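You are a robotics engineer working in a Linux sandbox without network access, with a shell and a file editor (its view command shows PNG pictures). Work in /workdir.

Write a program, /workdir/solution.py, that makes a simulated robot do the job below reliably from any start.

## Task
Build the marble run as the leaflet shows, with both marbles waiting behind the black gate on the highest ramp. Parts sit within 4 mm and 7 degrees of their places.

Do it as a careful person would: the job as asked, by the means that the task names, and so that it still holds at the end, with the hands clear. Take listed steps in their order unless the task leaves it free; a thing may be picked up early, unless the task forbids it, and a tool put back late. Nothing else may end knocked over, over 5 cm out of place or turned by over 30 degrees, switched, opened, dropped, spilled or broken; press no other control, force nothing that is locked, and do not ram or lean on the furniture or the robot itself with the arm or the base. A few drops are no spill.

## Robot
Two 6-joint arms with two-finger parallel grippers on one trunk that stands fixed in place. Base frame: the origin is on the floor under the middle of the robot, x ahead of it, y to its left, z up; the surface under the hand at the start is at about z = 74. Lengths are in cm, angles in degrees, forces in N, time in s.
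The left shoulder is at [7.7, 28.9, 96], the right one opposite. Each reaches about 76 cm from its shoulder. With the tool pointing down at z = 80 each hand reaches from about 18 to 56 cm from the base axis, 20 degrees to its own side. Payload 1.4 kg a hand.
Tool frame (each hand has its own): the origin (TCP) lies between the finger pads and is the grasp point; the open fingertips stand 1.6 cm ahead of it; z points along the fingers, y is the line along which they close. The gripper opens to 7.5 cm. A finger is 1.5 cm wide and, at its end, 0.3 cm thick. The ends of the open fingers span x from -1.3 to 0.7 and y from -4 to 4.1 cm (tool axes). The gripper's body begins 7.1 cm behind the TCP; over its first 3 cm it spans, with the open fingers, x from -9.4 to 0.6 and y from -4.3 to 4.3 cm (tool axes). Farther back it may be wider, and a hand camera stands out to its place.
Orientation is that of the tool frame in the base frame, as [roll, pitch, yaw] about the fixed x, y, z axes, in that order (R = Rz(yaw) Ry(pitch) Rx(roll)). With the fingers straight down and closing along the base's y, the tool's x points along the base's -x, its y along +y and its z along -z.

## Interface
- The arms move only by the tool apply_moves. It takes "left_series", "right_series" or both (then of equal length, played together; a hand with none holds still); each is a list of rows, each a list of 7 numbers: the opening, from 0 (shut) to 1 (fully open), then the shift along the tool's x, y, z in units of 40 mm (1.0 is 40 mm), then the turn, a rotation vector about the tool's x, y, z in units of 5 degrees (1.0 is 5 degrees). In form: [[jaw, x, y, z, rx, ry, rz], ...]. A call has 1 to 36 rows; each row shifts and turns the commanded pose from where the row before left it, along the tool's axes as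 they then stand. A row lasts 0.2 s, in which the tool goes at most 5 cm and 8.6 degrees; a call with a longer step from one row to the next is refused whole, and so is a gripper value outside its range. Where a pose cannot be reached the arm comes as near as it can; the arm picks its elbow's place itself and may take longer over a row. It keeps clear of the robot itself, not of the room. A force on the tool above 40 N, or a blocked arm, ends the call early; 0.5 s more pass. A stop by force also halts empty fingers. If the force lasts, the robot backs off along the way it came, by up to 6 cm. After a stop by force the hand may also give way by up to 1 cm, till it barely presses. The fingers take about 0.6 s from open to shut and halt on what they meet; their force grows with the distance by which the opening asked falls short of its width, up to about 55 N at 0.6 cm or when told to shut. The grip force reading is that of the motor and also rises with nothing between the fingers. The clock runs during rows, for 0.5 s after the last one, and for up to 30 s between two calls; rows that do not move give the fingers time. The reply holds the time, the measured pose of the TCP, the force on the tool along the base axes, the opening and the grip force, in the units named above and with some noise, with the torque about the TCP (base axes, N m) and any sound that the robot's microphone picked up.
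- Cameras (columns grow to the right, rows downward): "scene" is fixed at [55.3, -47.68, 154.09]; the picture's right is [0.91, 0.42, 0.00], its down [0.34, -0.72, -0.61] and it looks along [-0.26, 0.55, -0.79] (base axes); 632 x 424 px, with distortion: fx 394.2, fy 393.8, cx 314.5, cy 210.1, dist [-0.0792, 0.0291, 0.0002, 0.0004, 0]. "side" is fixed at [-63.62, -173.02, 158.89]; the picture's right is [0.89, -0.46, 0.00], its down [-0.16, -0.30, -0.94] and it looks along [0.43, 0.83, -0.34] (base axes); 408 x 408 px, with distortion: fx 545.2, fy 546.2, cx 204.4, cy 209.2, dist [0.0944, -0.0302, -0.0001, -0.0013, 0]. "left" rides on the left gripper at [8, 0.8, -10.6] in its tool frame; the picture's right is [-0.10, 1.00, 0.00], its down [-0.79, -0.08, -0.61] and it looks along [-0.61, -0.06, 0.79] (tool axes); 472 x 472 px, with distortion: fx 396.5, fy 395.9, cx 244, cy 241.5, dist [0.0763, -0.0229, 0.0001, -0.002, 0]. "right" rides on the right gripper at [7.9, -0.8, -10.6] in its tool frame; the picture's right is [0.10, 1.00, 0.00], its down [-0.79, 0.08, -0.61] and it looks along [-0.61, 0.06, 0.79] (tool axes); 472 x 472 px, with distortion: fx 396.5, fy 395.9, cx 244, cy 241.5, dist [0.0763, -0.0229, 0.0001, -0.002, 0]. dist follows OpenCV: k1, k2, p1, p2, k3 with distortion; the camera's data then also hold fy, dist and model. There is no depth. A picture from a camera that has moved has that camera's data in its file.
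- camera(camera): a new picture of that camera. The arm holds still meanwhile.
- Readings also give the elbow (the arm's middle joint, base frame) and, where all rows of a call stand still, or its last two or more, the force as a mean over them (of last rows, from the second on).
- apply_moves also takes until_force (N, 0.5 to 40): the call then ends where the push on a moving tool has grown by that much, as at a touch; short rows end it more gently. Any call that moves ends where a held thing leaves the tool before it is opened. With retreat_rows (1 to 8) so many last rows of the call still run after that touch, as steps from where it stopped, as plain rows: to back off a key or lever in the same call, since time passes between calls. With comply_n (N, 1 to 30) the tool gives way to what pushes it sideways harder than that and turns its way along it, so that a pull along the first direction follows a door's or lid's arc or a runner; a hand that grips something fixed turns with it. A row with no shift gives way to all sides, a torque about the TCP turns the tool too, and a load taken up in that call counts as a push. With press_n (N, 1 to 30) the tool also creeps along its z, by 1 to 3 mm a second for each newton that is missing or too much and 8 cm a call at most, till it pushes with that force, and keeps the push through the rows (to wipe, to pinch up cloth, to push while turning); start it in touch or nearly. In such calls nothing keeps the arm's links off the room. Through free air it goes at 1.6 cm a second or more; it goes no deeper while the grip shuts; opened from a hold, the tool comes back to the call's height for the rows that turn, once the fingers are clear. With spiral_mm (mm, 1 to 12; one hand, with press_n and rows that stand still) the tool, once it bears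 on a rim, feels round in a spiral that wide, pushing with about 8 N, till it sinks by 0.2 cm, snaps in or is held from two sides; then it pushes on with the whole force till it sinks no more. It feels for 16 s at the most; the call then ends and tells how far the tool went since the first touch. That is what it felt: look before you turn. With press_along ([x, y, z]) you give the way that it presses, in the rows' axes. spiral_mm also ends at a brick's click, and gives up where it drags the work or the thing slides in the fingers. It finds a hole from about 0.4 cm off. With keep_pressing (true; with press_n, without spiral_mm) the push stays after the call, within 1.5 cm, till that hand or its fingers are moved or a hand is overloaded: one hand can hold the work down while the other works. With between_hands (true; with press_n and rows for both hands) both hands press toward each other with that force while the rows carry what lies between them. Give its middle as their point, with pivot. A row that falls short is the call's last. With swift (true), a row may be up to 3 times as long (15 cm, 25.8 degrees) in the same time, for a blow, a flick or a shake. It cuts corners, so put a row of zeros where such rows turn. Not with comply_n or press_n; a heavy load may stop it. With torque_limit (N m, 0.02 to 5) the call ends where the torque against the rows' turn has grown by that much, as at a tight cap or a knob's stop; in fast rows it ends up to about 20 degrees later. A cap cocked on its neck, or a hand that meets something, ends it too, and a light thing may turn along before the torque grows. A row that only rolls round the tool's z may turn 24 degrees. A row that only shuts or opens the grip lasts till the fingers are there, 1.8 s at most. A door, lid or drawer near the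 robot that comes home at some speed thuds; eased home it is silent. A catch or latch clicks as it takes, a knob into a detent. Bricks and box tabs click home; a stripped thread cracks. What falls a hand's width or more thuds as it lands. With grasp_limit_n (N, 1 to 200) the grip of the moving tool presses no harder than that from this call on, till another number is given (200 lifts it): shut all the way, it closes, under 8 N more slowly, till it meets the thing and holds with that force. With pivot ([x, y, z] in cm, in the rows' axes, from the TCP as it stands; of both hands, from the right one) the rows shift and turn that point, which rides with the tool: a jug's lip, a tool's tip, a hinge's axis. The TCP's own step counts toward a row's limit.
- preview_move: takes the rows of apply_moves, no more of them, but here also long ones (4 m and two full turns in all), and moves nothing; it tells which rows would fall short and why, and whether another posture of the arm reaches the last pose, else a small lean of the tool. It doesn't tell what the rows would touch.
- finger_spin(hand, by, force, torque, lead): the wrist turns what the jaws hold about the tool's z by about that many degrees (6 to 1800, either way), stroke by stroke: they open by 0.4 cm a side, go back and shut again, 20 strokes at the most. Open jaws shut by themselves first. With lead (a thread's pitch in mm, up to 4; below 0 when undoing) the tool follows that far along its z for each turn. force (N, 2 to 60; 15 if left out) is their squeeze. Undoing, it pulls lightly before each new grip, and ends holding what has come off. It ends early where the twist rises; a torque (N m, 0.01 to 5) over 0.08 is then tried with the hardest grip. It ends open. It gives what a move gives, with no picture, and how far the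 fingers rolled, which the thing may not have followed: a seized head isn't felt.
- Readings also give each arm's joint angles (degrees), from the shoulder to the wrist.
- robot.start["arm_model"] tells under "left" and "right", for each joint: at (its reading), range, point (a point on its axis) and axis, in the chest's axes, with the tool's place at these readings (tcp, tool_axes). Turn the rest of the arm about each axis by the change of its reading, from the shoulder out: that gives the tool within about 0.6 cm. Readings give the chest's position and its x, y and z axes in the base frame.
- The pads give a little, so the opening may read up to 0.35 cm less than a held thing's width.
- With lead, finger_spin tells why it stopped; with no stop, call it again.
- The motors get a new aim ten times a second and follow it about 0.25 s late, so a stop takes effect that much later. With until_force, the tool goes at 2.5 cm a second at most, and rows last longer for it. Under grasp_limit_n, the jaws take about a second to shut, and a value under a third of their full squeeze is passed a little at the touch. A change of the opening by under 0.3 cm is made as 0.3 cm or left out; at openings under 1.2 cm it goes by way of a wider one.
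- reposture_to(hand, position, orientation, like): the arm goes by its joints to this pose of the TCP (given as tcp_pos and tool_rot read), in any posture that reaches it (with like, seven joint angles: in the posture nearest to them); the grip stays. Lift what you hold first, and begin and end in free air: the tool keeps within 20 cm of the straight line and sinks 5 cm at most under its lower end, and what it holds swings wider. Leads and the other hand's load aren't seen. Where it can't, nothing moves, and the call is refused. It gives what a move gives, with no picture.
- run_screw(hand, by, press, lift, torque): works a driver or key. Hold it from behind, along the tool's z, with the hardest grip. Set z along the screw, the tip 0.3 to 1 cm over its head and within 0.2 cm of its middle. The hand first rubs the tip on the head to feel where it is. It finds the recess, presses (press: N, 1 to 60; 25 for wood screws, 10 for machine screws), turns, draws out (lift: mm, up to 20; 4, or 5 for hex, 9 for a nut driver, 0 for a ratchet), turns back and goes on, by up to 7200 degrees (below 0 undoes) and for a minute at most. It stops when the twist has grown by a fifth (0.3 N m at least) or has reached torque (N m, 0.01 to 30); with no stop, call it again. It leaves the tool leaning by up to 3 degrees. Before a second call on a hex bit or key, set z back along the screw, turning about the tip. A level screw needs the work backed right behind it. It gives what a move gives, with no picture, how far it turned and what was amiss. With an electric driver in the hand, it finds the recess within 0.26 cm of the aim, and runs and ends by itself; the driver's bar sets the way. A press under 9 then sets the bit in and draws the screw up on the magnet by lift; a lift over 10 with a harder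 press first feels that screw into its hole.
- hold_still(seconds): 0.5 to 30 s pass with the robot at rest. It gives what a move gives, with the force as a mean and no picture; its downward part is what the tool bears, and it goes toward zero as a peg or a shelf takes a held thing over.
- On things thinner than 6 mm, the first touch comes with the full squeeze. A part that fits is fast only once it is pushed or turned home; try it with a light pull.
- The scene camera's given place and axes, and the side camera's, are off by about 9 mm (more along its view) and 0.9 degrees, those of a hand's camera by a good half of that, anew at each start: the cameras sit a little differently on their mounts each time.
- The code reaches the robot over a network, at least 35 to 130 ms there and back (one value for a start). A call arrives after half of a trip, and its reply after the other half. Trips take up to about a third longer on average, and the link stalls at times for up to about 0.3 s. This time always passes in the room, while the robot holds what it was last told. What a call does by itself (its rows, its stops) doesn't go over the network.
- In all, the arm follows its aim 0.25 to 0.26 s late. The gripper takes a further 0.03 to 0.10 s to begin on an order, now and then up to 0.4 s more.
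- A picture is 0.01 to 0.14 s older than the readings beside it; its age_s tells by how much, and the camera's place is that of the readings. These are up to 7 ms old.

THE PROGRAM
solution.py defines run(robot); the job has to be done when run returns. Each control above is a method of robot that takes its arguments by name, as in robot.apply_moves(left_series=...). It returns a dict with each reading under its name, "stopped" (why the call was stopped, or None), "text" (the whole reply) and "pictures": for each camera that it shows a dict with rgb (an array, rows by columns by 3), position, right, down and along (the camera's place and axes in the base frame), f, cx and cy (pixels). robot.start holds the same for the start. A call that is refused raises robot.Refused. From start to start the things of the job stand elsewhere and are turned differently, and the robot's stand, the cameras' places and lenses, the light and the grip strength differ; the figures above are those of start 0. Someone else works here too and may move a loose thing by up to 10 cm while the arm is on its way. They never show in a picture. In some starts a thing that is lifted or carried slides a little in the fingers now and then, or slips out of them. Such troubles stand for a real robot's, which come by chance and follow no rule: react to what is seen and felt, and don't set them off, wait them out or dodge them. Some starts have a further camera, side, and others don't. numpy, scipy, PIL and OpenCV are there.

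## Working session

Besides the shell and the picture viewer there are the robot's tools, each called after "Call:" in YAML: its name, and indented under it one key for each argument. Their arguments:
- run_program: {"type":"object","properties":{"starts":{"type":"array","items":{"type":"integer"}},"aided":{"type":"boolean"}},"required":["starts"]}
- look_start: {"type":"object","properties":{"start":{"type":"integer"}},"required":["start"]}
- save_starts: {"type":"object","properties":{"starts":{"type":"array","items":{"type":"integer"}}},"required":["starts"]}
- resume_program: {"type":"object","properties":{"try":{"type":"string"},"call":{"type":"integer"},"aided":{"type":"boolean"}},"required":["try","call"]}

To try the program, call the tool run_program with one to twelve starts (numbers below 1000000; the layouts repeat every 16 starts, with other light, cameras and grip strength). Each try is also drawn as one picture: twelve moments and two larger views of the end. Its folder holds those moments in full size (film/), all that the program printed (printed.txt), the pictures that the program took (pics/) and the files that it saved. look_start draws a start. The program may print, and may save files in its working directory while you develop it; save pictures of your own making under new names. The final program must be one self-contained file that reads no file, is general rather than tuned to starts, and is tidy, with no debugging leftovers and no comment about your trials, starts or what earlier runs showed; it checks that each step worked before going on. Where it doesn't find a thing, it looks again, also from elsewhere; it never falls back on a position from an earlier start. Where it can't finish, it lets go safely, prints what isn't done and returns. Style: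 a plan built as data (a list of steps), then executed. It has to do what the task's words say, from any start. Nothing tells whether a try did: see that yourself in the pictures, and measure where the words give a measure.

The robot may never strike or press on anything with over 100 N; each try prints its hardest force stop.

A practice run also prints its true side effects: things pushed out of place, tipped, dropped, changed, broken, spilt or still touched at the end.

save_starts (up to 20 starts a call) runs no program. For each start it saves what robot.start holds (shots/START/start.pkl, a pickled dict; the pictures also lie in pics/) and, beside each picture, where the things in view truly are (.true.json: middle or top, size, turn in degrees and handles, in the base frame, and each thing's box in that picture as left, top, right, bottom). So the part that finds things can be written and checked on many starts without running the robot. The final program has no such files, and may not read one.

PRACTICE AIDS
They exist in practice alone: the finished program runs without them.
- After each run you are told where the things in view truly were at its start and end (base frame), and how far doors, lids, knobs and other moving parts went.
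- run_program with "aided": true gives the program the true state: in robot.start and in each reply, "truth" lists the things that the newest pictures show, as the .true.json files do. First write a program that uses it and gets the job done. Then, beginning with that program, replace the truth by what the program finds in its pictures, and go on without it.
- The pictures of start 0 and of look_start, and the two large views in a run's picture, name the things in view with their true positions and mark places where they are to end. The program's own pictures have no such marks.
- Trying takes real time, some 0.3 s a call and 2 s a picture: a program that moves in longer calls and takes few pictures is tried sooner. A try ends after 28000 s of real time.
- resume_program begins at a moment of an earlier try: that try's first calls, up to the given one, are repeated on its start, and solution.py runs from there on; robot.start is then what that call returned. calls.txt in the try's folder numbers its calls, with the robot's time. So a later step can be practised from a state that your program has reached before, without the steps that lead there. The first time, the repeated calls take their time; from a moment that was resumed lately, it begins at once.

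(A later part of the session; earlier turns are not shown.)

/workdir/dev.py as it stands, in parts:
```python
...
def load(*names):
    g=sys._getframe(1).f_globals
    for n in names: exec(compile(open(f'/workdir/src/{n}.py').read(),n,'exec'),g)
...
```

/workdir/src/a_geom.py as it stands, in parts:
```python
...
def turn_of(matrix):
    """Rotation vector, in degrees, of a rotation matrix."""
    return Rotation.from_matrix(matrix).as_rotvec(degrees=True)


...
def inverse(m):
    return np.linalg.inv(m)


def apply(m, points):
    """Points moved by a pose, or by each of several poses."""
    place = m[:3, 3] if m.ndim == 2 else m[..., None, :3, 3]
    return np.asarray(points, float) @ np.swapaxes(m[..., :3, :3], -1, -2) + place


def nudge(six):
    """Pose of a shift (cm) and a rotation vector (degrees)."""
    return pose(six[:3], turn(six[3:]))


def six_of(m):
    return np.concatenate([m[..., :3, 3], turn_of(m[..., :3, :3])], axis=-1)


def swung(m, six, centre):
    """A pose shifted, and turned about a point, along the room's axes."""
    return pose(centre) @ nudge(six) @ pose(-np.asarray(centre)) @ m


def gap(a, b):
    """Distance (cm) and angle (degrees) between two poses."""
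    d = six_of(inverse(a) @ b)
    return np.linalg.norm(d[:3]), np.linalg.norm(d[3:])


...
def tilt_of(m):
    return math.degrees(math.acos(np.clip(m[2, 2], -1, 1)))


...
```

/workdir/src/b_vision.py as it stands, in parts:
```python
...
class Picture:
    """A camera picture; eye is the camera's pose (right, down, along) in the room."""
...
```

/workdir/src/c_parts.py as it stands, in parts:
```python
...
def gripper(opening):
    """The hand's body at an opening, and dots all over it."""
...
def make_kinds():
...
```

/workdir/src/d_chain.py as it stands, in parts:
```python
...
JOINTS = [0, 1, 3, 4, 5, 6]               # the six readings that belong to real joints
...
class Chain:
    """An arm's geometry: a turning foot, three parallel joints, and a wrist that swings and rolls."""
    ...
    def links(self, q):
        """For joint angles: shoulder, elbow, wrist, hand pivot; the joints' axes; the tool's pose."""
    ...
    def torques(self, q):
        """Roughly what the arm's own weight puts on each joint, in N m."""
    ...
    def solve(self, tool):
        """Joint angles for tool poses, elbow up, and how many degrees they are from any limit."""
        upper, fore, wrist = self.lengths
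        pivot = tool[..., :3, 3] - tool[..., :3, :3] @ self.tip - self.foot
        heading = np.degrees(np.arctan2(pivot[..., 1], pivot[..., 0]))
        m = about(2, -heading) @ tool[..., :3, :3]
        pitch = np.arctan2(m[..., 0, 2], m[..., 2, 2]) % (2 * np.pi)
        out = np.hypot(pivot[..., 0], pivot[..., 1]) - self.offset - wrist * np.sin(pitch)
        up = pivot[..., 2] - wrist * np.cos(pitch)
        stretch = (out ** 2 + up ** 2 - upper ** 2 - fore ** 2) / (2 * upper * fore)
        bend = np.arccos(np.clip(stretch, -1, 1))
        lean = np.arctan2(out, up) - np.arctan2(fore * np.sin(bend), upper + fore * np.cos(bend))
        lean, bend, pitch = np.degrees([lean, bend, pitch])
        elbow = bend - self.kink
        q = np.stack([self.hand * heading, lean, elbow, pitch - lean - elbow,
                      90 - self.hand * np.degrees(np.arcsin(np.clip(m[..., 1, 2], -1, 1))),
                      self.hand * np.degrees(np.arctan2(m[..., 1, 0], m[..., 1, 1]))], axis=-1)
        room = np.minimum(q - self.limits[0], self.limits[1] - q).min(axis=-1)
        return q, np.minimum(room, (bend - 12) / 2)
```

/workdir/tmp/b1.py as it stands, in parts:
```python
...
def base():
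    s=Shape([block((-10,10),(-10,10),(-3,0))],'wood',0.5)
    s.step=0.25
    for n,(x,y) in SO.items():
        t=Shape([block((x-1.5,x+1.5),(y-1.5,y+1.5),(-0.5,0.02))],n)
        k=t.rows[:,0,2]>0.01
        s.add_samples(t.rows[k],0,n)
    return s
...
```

View /workdir/tmp/m.png

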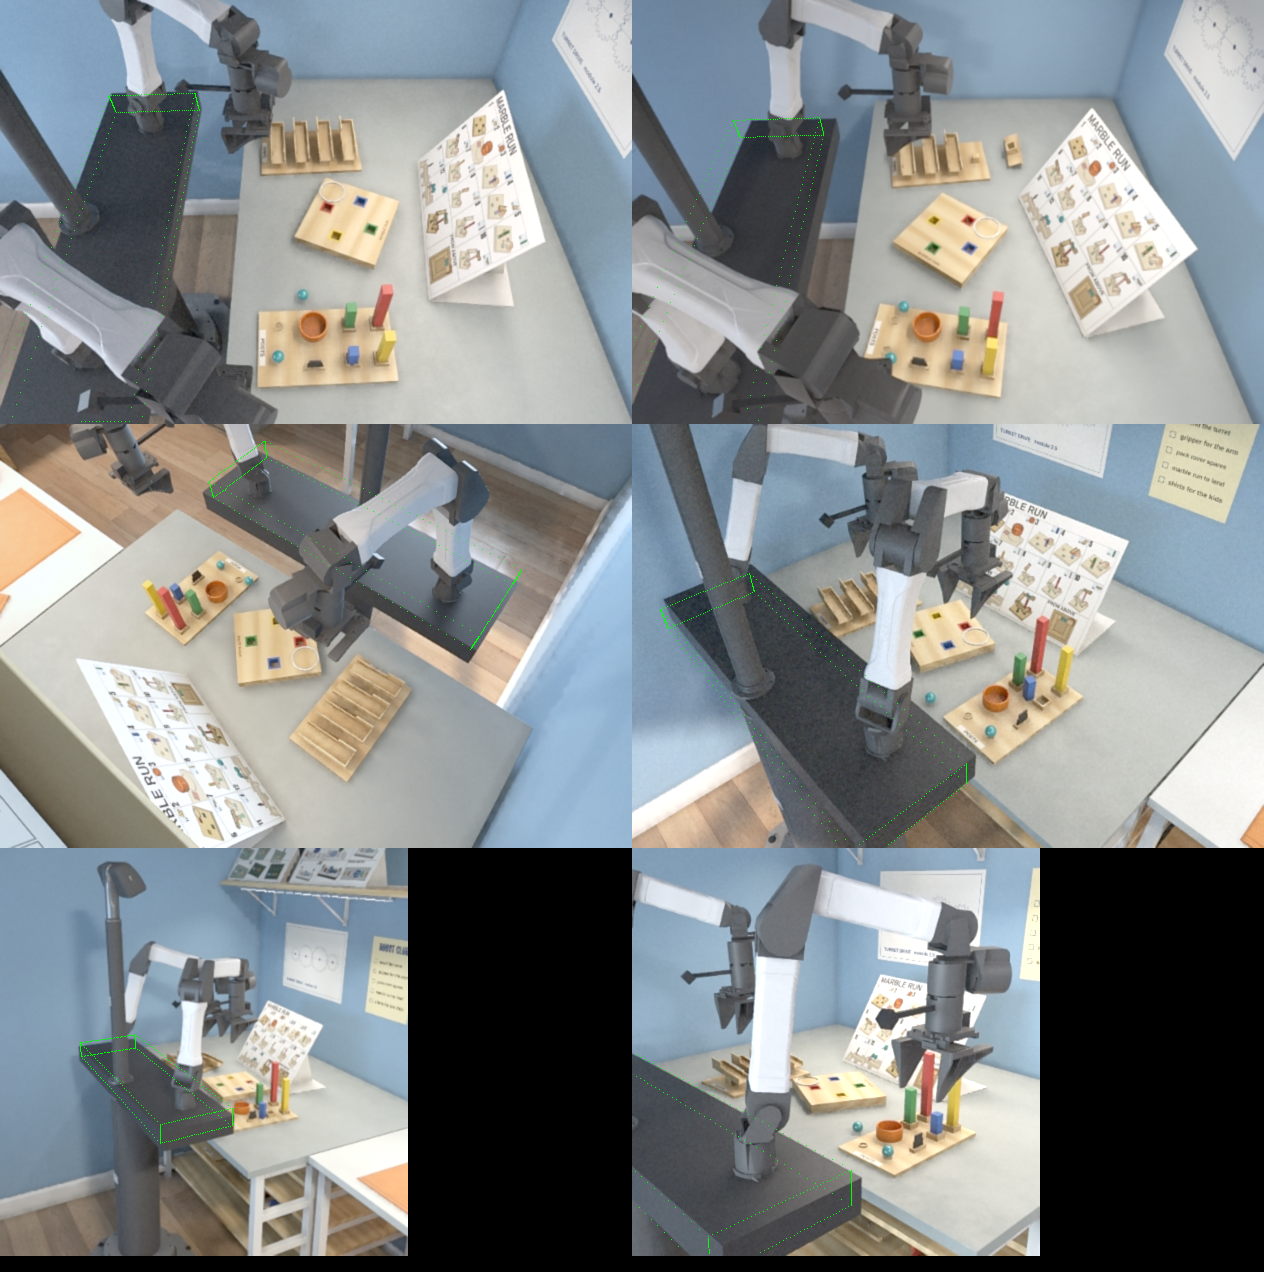

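```bash
cd /workdir
cat > src/e_arm.py <<'EOF'
# ---------------------------------------------------------------- one arm

class Trouble(Exception):
    """Something did not go as it should; the step is looked at afresh."""


SAG = np.array([0, -0.35, 0, 0, 0, 0])                  # middle of each joint's friction band
SLACK = np.array([0.47, 1.65, 0.85, 0.8, 0.75, 0.8])    # half its width, in degrees
PULSE_GAIN = np.array([0.3, 0.9, 0.6, 0.5, 0.5, 0.5])
NIMBLE = np.array([0.5, 0.15, 0.15, 0.5, 0.6, 1.5])     # how gladly a joint is used for trimming
ERROR_SPREAD = np.array([[2.0] * 6,                             # joint offsets
                         [1e-3, 0.15, 0.2, 0.4, 0.8, 0.5],      # bending for each N m
                         [1.2, 1.2, 0.7, 0.5, 0.5, 0.5],        # pose of the arm's foot
                         [0.2, 0.2, 0.2, 1.0, 1.0, 1.0]]).ravel()   # pose of the hand
BALL_RADII = np.array([5.0, 5.0, 6.0, 5.0, 4.5, 4.5, 5.0, 5.0, 4.5, 4.5])


class Arm:
    """An arm with soft, sticky joints whose readings are off by errors that can be calibrated.

    q is the joints' reading, aim what they were last told, and pose the tool's true pose.
    """

    def __init__(self, robot, name):
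        start = robot.start
        self.robot, self.name = robot, name
        self.chain = Chain(start['arm_model'][name], start['chest position'])
        self.slack = np.array([SLACK, SLACK])           # for moves down and up a joint's range
        self.stiction = np.array([SLACK, SLACK])
        self.set_errors(np.zeros(len(ERROR_SPREAD)))
        self.read(start)
        self.mount = inverse(self.chain.tool(self.q)) @ Picture(start['pictures'][name]).eye
        self.opening, self.calibrated = self.width, False
        self.resync()

    def set_errors(self, errors):
        self.errors = errors
        self.offsets, self.bending, foot, hand = errors.reshape(4, 6)
        self.foot, self.hand = swung(np.eye(4), foot, self.chain.foot), nudge(hand)

    def true_angles(self, q):
        q = q + self.offsets
        return q + self.bending * self.chain.torques(q)

    def tool(self, q):
        return self.foot @ self.chain.tool(self.true_angles(q)) @ self.hand

    @property
    def pose(self):
        return self.tool(self.q)

    def joints_for(self, tool):
        """Readings at which the tool truly has these poses, and their room to the limits."""
        angles, room = self.chain.solve(inverse(self.foot) @ tool @ inverse(self.hand))
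        q = angles - self.offsets - self.bending * self.chain.torques(angles)
        return q, np.where(room > -6, self.chain.room(q), room)

    def balls(self, q):
        """Centres of balls that cover the arm from the shoulder to the hand."""
        points, pins, tool = self.chain.links(self.true_angles(q))
        shoulder, elbow, wrist, pivot = np.moveaxis(points, -2, 0)
        centres = [shoulder + (elbow - shoulder) * k for k in (0.4, 0.7, 1)]
        centres += [elbow + (wrist - elbow) * k for k in (0.25, 0.5, 0.75, 1)]
        centres += [pivot, pivot - 5 * self.chain.hand * pins[..., 4, :], pivot + 5 * tool[..., :3, 2]]
        return apply(self.foot, np.stack(centres, axis=-2))

    def calibrate(self, sights, base):
        """Fit the errors to sights of the base: (reading, its pose to the camera, covariance)."""
        qs, seens, covers = map(np.array, zip(*sights))
        whiten = inverse(np.linalg.cholesky(covers + np.diag([0.08] * 3 + [0.13] * 3) ** 2))
        centre = pose(base[:3, 3])

        def misses(z):
            self.set_errors(z * ERROR_SPREAD)
            off = inverse(centre) @ self.tool(qs) @ self.mount @ seens @ inverse(base) @ centre
            return np.r_[(whiten @ six_of(off)[..., None]).ravel(), z]

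        z = self.errors / ERROR_SPREAD
        for _ in range(3):
            now = misses(z)
            slopes = np.array([misses(z + step) - now for step in 1e-3 * np.eye(len(z))]).T * 1e3
            z = z - np.linalg.lstsq(slopes, now, rcond=None)[0]
        return np.linalg.norm(misses(z)[:-len(z)].reshape(-1, 6), axis=1)

    def read(self, reply):
        """Take in a reply; the tool's place refines the coarser joint readings."""
        q = np.array(reply[self.name + '_joint angles'])[JOINTS]
        place = self.chain.tool(q)[:3, 3]
        slopes = self.chain.slopes(q, place)[:3]
        off = np.array(reply[self.name + '_tcp_pos']) - place
        self.q = q + slopes.T @ np.linalg.solve(slopes @ slopes.T + 0.1 * np.eye(3), off)
        self.width = reply[self.name + '_grip_width']

    def resync(self):
        """Make the command known again, by telling the arm to be where it is."""
        self.aim = self.q.copy()
        tool = self.chain.tool(self.q)
        try:
            self.read(self.robot.reposture_to(
                hand=self.name, position=tool[:3, 3].tolist(), like=np.insert(self.q, 2, 0).tolist(),
                orientation=Rotation.from_matrix(tool[:3, :3]).as_euler('xyz', degrees=True).tolist()))
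        except self.robot.Refused:
            pass

    def send(self, aims, **options):
        """Play joint aims, one to a row."""
        path = [self.aim]
        for aim in np.clip(aims, self.chain.limits[0] + 0.2, self.chain.limits[1] - 0.2):
            distance, angle = gap(*self.chain.tool(np.array([path[-1], aim])))
            path += list(np.linspace(path[-1], aim, int(max(distance / 4.6, angle / 8)) + 2)[1:])
        tools = self.chain.tool(np.array(path))
        steps = six_of(inverse(tools[:-1]) @ tools[1:]) / (4, 4, 4, 5, 5, 5)
        rows = np.c_[np.full(len(steps), min(self.opening / 7.5, 1)), steps]
        for some in np.array_split(rows, math.ceil(len(rows) / 36)):
            reply = self.robot.apply_moves(**{self.name + '_series': some.tolist()}, **options)
            self.read(reply)
            if reply['stopped'] or 'out of reach' in reply['text']:
                self.resync()
                raise Trouble(f"the {self.name} arm was stopped: {reply['stopped'] or 'out of reach'}")
        self.aim = path[-1]

    def lengths(self, path):
        """How long each step of a joint path is, in cm or the like."""
        tools = self.chain.tool(path)
        steps = six_of(inverse(tools[:-1]) @ tools[1:])
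        return np.max([np.linalg.norm(steps[:, :3], axis=1), np.linalg.norm(steps[:, 3:], axis=1) / 1.9,
                       np.abs(np.diff(path, axis=0)).max(axis=1) / 2], axis=0)

    def follow(self, path, pace, free=True):
        """Go along a joint path at some cm a row, each joint led by the width of its friction."""
        times = np.r_[0, np.cumsum(self.lengths(path) / pace + 1e-6)]
        ticks = np.linspace(0, times[-1], math.ceil(times[-1]) + 1)
        qs = np.array([np.interp(ticks, times, joint) for joint in path.T]).T
        qs = np.r_[qs[:1], qs[:1], qs, qs[-1:], qs[-1:]]
        qs = (qs[:-2] + 2 * qs[1:-1] + qs[2:]) / 4
        way, aims = np.zeros(6), []
        for before, q in zip(qs, qs[1:]):
            way = np.where(np.abs(q - before) > 0.004, np.sign(q - before), way)
            way *= np.ptp(path, axis=0) > 0.12
            aims.append(q + SAG + way * np.where(way > 0, *self.slack[::-1]))
        self.send(aims + aims[-1:] * 2 + [path[-1] + SAG])
        short = (path[-1] - self.q) * way
        if free and np.abs(path[-1] - self.q).max() > 1.5:
            self.resync()
        elif free:
            for j in np.flatnonzero(np.abs(path[-1] - path[0]) > 2):
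                self.slack[int(way[j] > 0), j] += 0.25 * short[j]
            self.slack = np.clip(self.slack, 0.4 * SLACK, 1.8 * SLACK)

    def line(self, goal):
        """The joint path on which the tool goes straight to a pose."""
        now = self.pose
        step = six_of(inverse(now) @ goal)
        count = math.ceil(max(np.linalg.norm(step[:3]), np.linalg.norm(step[3:]) / 2)) + 2
        path, room = self.joints_for(np.array([now @ nudge(step * k) for k in np.linspace(0, 1, count)]))
        if room[1:].min() < min(0.5, room[0]):
            raise Trouble(f'the {self.name} arm cannot reach that far')
        return np.r_[[self.q], path[1:]]

    def slide(self, goal, pace=0.8, free=True):
        self.follow(self.line(goal), pace, free)

    def pulse(self, step):
        """Move joints by fractions of a degree, with a short push beyond their friction."""
        way, before, rest = np.sign(step) * (np.abs(step) > 0.035), self.q, self.q + SAG
        push = rest + way * (np.where(way > 0, *self.stiction[::-1]) + np.abs(step) / PULSE_GAIN)
        self.send([rest, push, push, rest + step * np.abs(way)])
        short = (step - (self.q - before)) * way / PULSE_GAIN
        for j in np.flatnonzero(way):
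            self.stiction[int(way[j] > 0), j] += 0.4 * np.clip(short[j], -0.6, 0.6)
        self.stiction = np.clip(self.stiction, 0.3 * SLACK, 2 * SLACK)

    def miss(self, goal, point, sinking):
        """What is left to go for a point on the hand, and how the joints act on that.

        If the shoulder is yet to sink to the goal's height, it is what will be left then.
        """
        now = self.pose
        at = apply(now, point)
        left = np.r_[apply(goal, point) - at, turn_of(goal[:3, :3] @ now[:3, :3].T)]
        slopes = self.chain.slopes(self.true_angles(self.q), apply(inverse(self.foot), at))
        if sinking:
            across = np.eye(6) - np.outer(slopes[:, 1] / slopes[2, 1], np.eye(6)[2])
            return across @ left, across @ slopes
        return left, slopes

    def trim(self, goal, point, near, straight, sinking=False, tries=10):
        """Bring a point on the hand within near (cm) and straight (degrees) of a goal."""
        scale = np.repeat([near, straight], 3)
        for _ in range(tries):
            left, slopes = self.miss(goal, point, sinking)
            left, slopes = left / scale, slopes / scale[:, None]
            if np.linalg.norm(left.reshape(2, 3), axis=1).max() < 1:
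                return True
            damping = np.diag(0.25 / NIMBLE ** 2) * min(1, 0.06 / near) ** 2
            step = np.linalg.solve(slopes.T @ slopes + damping, slopes.T @ left)
            self.pulse(step / max(1, np.abs(step).max() / 1.2))
        return False

    def sink(self, point, drop):
        """Lower a point on the hand by the shoulder alone, so that no other joint jerks."""
        _, slopes = self.miss(self.pose, point, False)
        self.follow(np.array([self.q, self.q - np.eye(6)[1] * drop / slopes[2, 1]]), 0.15, free=False)

    def grip(self, opening, force=200):
        self.opening = opening
        self.send([self.q + SAG] * 3, grasp_limit_n=force)
EOF
python3 - <<'EOF'
import re
p='/workdir/src/d_chain.py'; s=open(p).read()
s=s.replace('''        room = np.minimum(q - self.limits[0], self.limits[1] - q).min(axis=-1)
        return q, np.minimum(room, (bend - 12) / 2)
''','''        return q, self.room(q)

    def room(self, q):
        room = np.minimum(q - self.limits[0], self.limits[1] - q).min(axis=-1)
        return np.minimum(room, (q[..., 2] + self.kink - 14) / 2)
''')
open(p,'w').write(s)
EOF
python3 -c "
import sys; sys.path.insert(0,'/workdir')
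from dev import *
load('a_geom','b_vision','c_parts','d_chain')
d=start(0); c=Chain(d['arm_model']['left'],d['chest position']); print(c.kink,c.tip,c.lengths)
K=make_kinds()
for n,k in K.items(): print(n,len(k.shape.rows),len(k.dots),len(k.grasps),[(round(tilt_of(r)),round(r[2,3],2)) for r in k.rests])
print(len(gripper(5.)[1]))
"; cat tmp/b1.py; grep -n "out of reach" -r runs/*/printed.txt | head -3 | cut -c1-600
```

```text
-13.763873239848223 [ 4.4  -0.01 16.63] (np.float64(26.40206431323126), np.float64(25.216910992427284), np.float64(7.399311437310812))
base 616 116 0 [(0, np.float64(3.0)), (90, np.float64(10.0)), (90, np.float64(10.0)), (90, np.float64(10.0)), (90, np.float64(10.0)), (180, np.float64(0.0))]
leaflet 244 193 0 [(0, np.float64(0.09)), (81, np.float64(19.87)), (81, np.float64(19.87)), (102, np.float64(18.86)), (117, np.float64(0.0))]
post board 592 216 0 [(0, np.float64(0.9)), (176, np.float64(1.14))]
ramp board 456 196 0 [(0, np.float64(0.9)), (163, np.float64(2.32)), (180, np.float64(2.3))]
cup 180 48 28 [(0, np.float64(0.0)), (90, np.float64(2.89)), (180, np.float64(2.8))]
ramp 841 140 308 [(0, np.float64(0.0)), (32, np.float64(0.77)), (90, np.float64(1.9)), (90, np.float64(1.9)), (90, np.float64(5.7)), (156, np.float64(4.42))]
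gate 202 14 104 [(0, np.float64(0.0)), (90, np.float64(0.2)), (90, np.float64(1.55)), (180, np.float64(3.7))]
marble 0 16 18 [(0, np.float64(1.25))]
blue post 196 28 76 [(0, np.float64(2.9)), (90, np.float64(1.0))]
green post 268 40 76 [(0, np.float64(4.7)), (90, np.float64(1.0))]
yellow post 340 48 76 [(0, np.float64(6.5)), (90, np.float64(1.0))]
red post 412 60 76 [(0, np.float64(8.3)), (90, np.float64(1.0))]
434
import sys; sys.path.insert(0,'/workdir')
from dev import *
load('a_geom','b_vision')
SO={'blue':(6,-1),'green':(-1,-6),'yellow':(-6,1),'red':(1,6)}
def base():
    s=Shape([block((-10,10),(-10,10),(-3,0))],'wood',0.5)
    s.step=0.25
    for n,(x,y) in SO.items():
        t=Shape([block((x-1.5,x+1.5),(y-1.5,y+1.5),(-0.5,0.02))],n)
        k=t.rows[:,0,2]>0.01
        s.add_samples(t.rows[k],0,n)
    return s
B=base(); W=flat(41.3,-2.3,77,-94)
L=pickle.load(open('runs/007_start0/log.pkl','rb'))
out=[];ims=[]
for tag,c,r,rd in L:
    if c=='scene': continue
    p=Picture(r['pictures'][c]); t0=time.time()
    # drop finger pixels crudely
    E=inverse(p.eye)
    f=Fit([(p,B,[])],lambda x:[E@W@nudge(x)],[1.2,1.2,0.8,2.5,2.5,2.5],tries=3000)
    eye=W@inverse(f.seen(f.x)[0])
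    out.append((c,p.eye,eye,rd,f.match,f.x))
    d=eye@inverse(p.eye)
    print(c,f'{f.match:.2f} {f.count} {time.time()-t0:.2f}s',(eye[:3,3]-p.eye[:3,3]),turn_of(d[:3,:3]),np.sqrt(np.diag(f.cover)))
    ims+=draw(f,1)
pickle.dump(out,open('tmp/b1.pkl','wb'))
sheet(ims[::8],3)
runs/004_start0/printed.txt:3:go left [56.79  5.26 83.37] err [0.84 0.38 1.76] rot err [-1.7 -2.6 -1. ] F [-3.1, 0.6, 0.6] w 7.5 None ["left hand out of reach, approached as far as the arm can: row 5 (row 5: the arm can't take that pose from this posture; short by 0.9 cm and 0.0 degrees)"]
runs/004_start0/printed.txt:4:go left [55.74 -6.69 83.37] err [ 1.3  12.49  0.65] rot err [-0.9 -0.8 -0.4] F [-4.5, 3.3, 1.1] w 7.5 None ["left hand out of reach, approached as far as the arm can: row 1 (row 1: the arm can't take that pose from this posture; short by 1.8 cm and 0.0 degrees)"]
runs/004_start0/printed.txt:5:go left [59.75 -7.04 91.32] err [-2.87 12.91 -7.42] rot err [-0.7 -0.3 -0.4] F [-2.6, 2.3, 0.8] w 7.5 None ["left hand out of reach, approached as far as the arm can: row 1 (row 1: the arm can't take that pose from this posture; short by 2.9 cm and 0.0 degrees)"]
```

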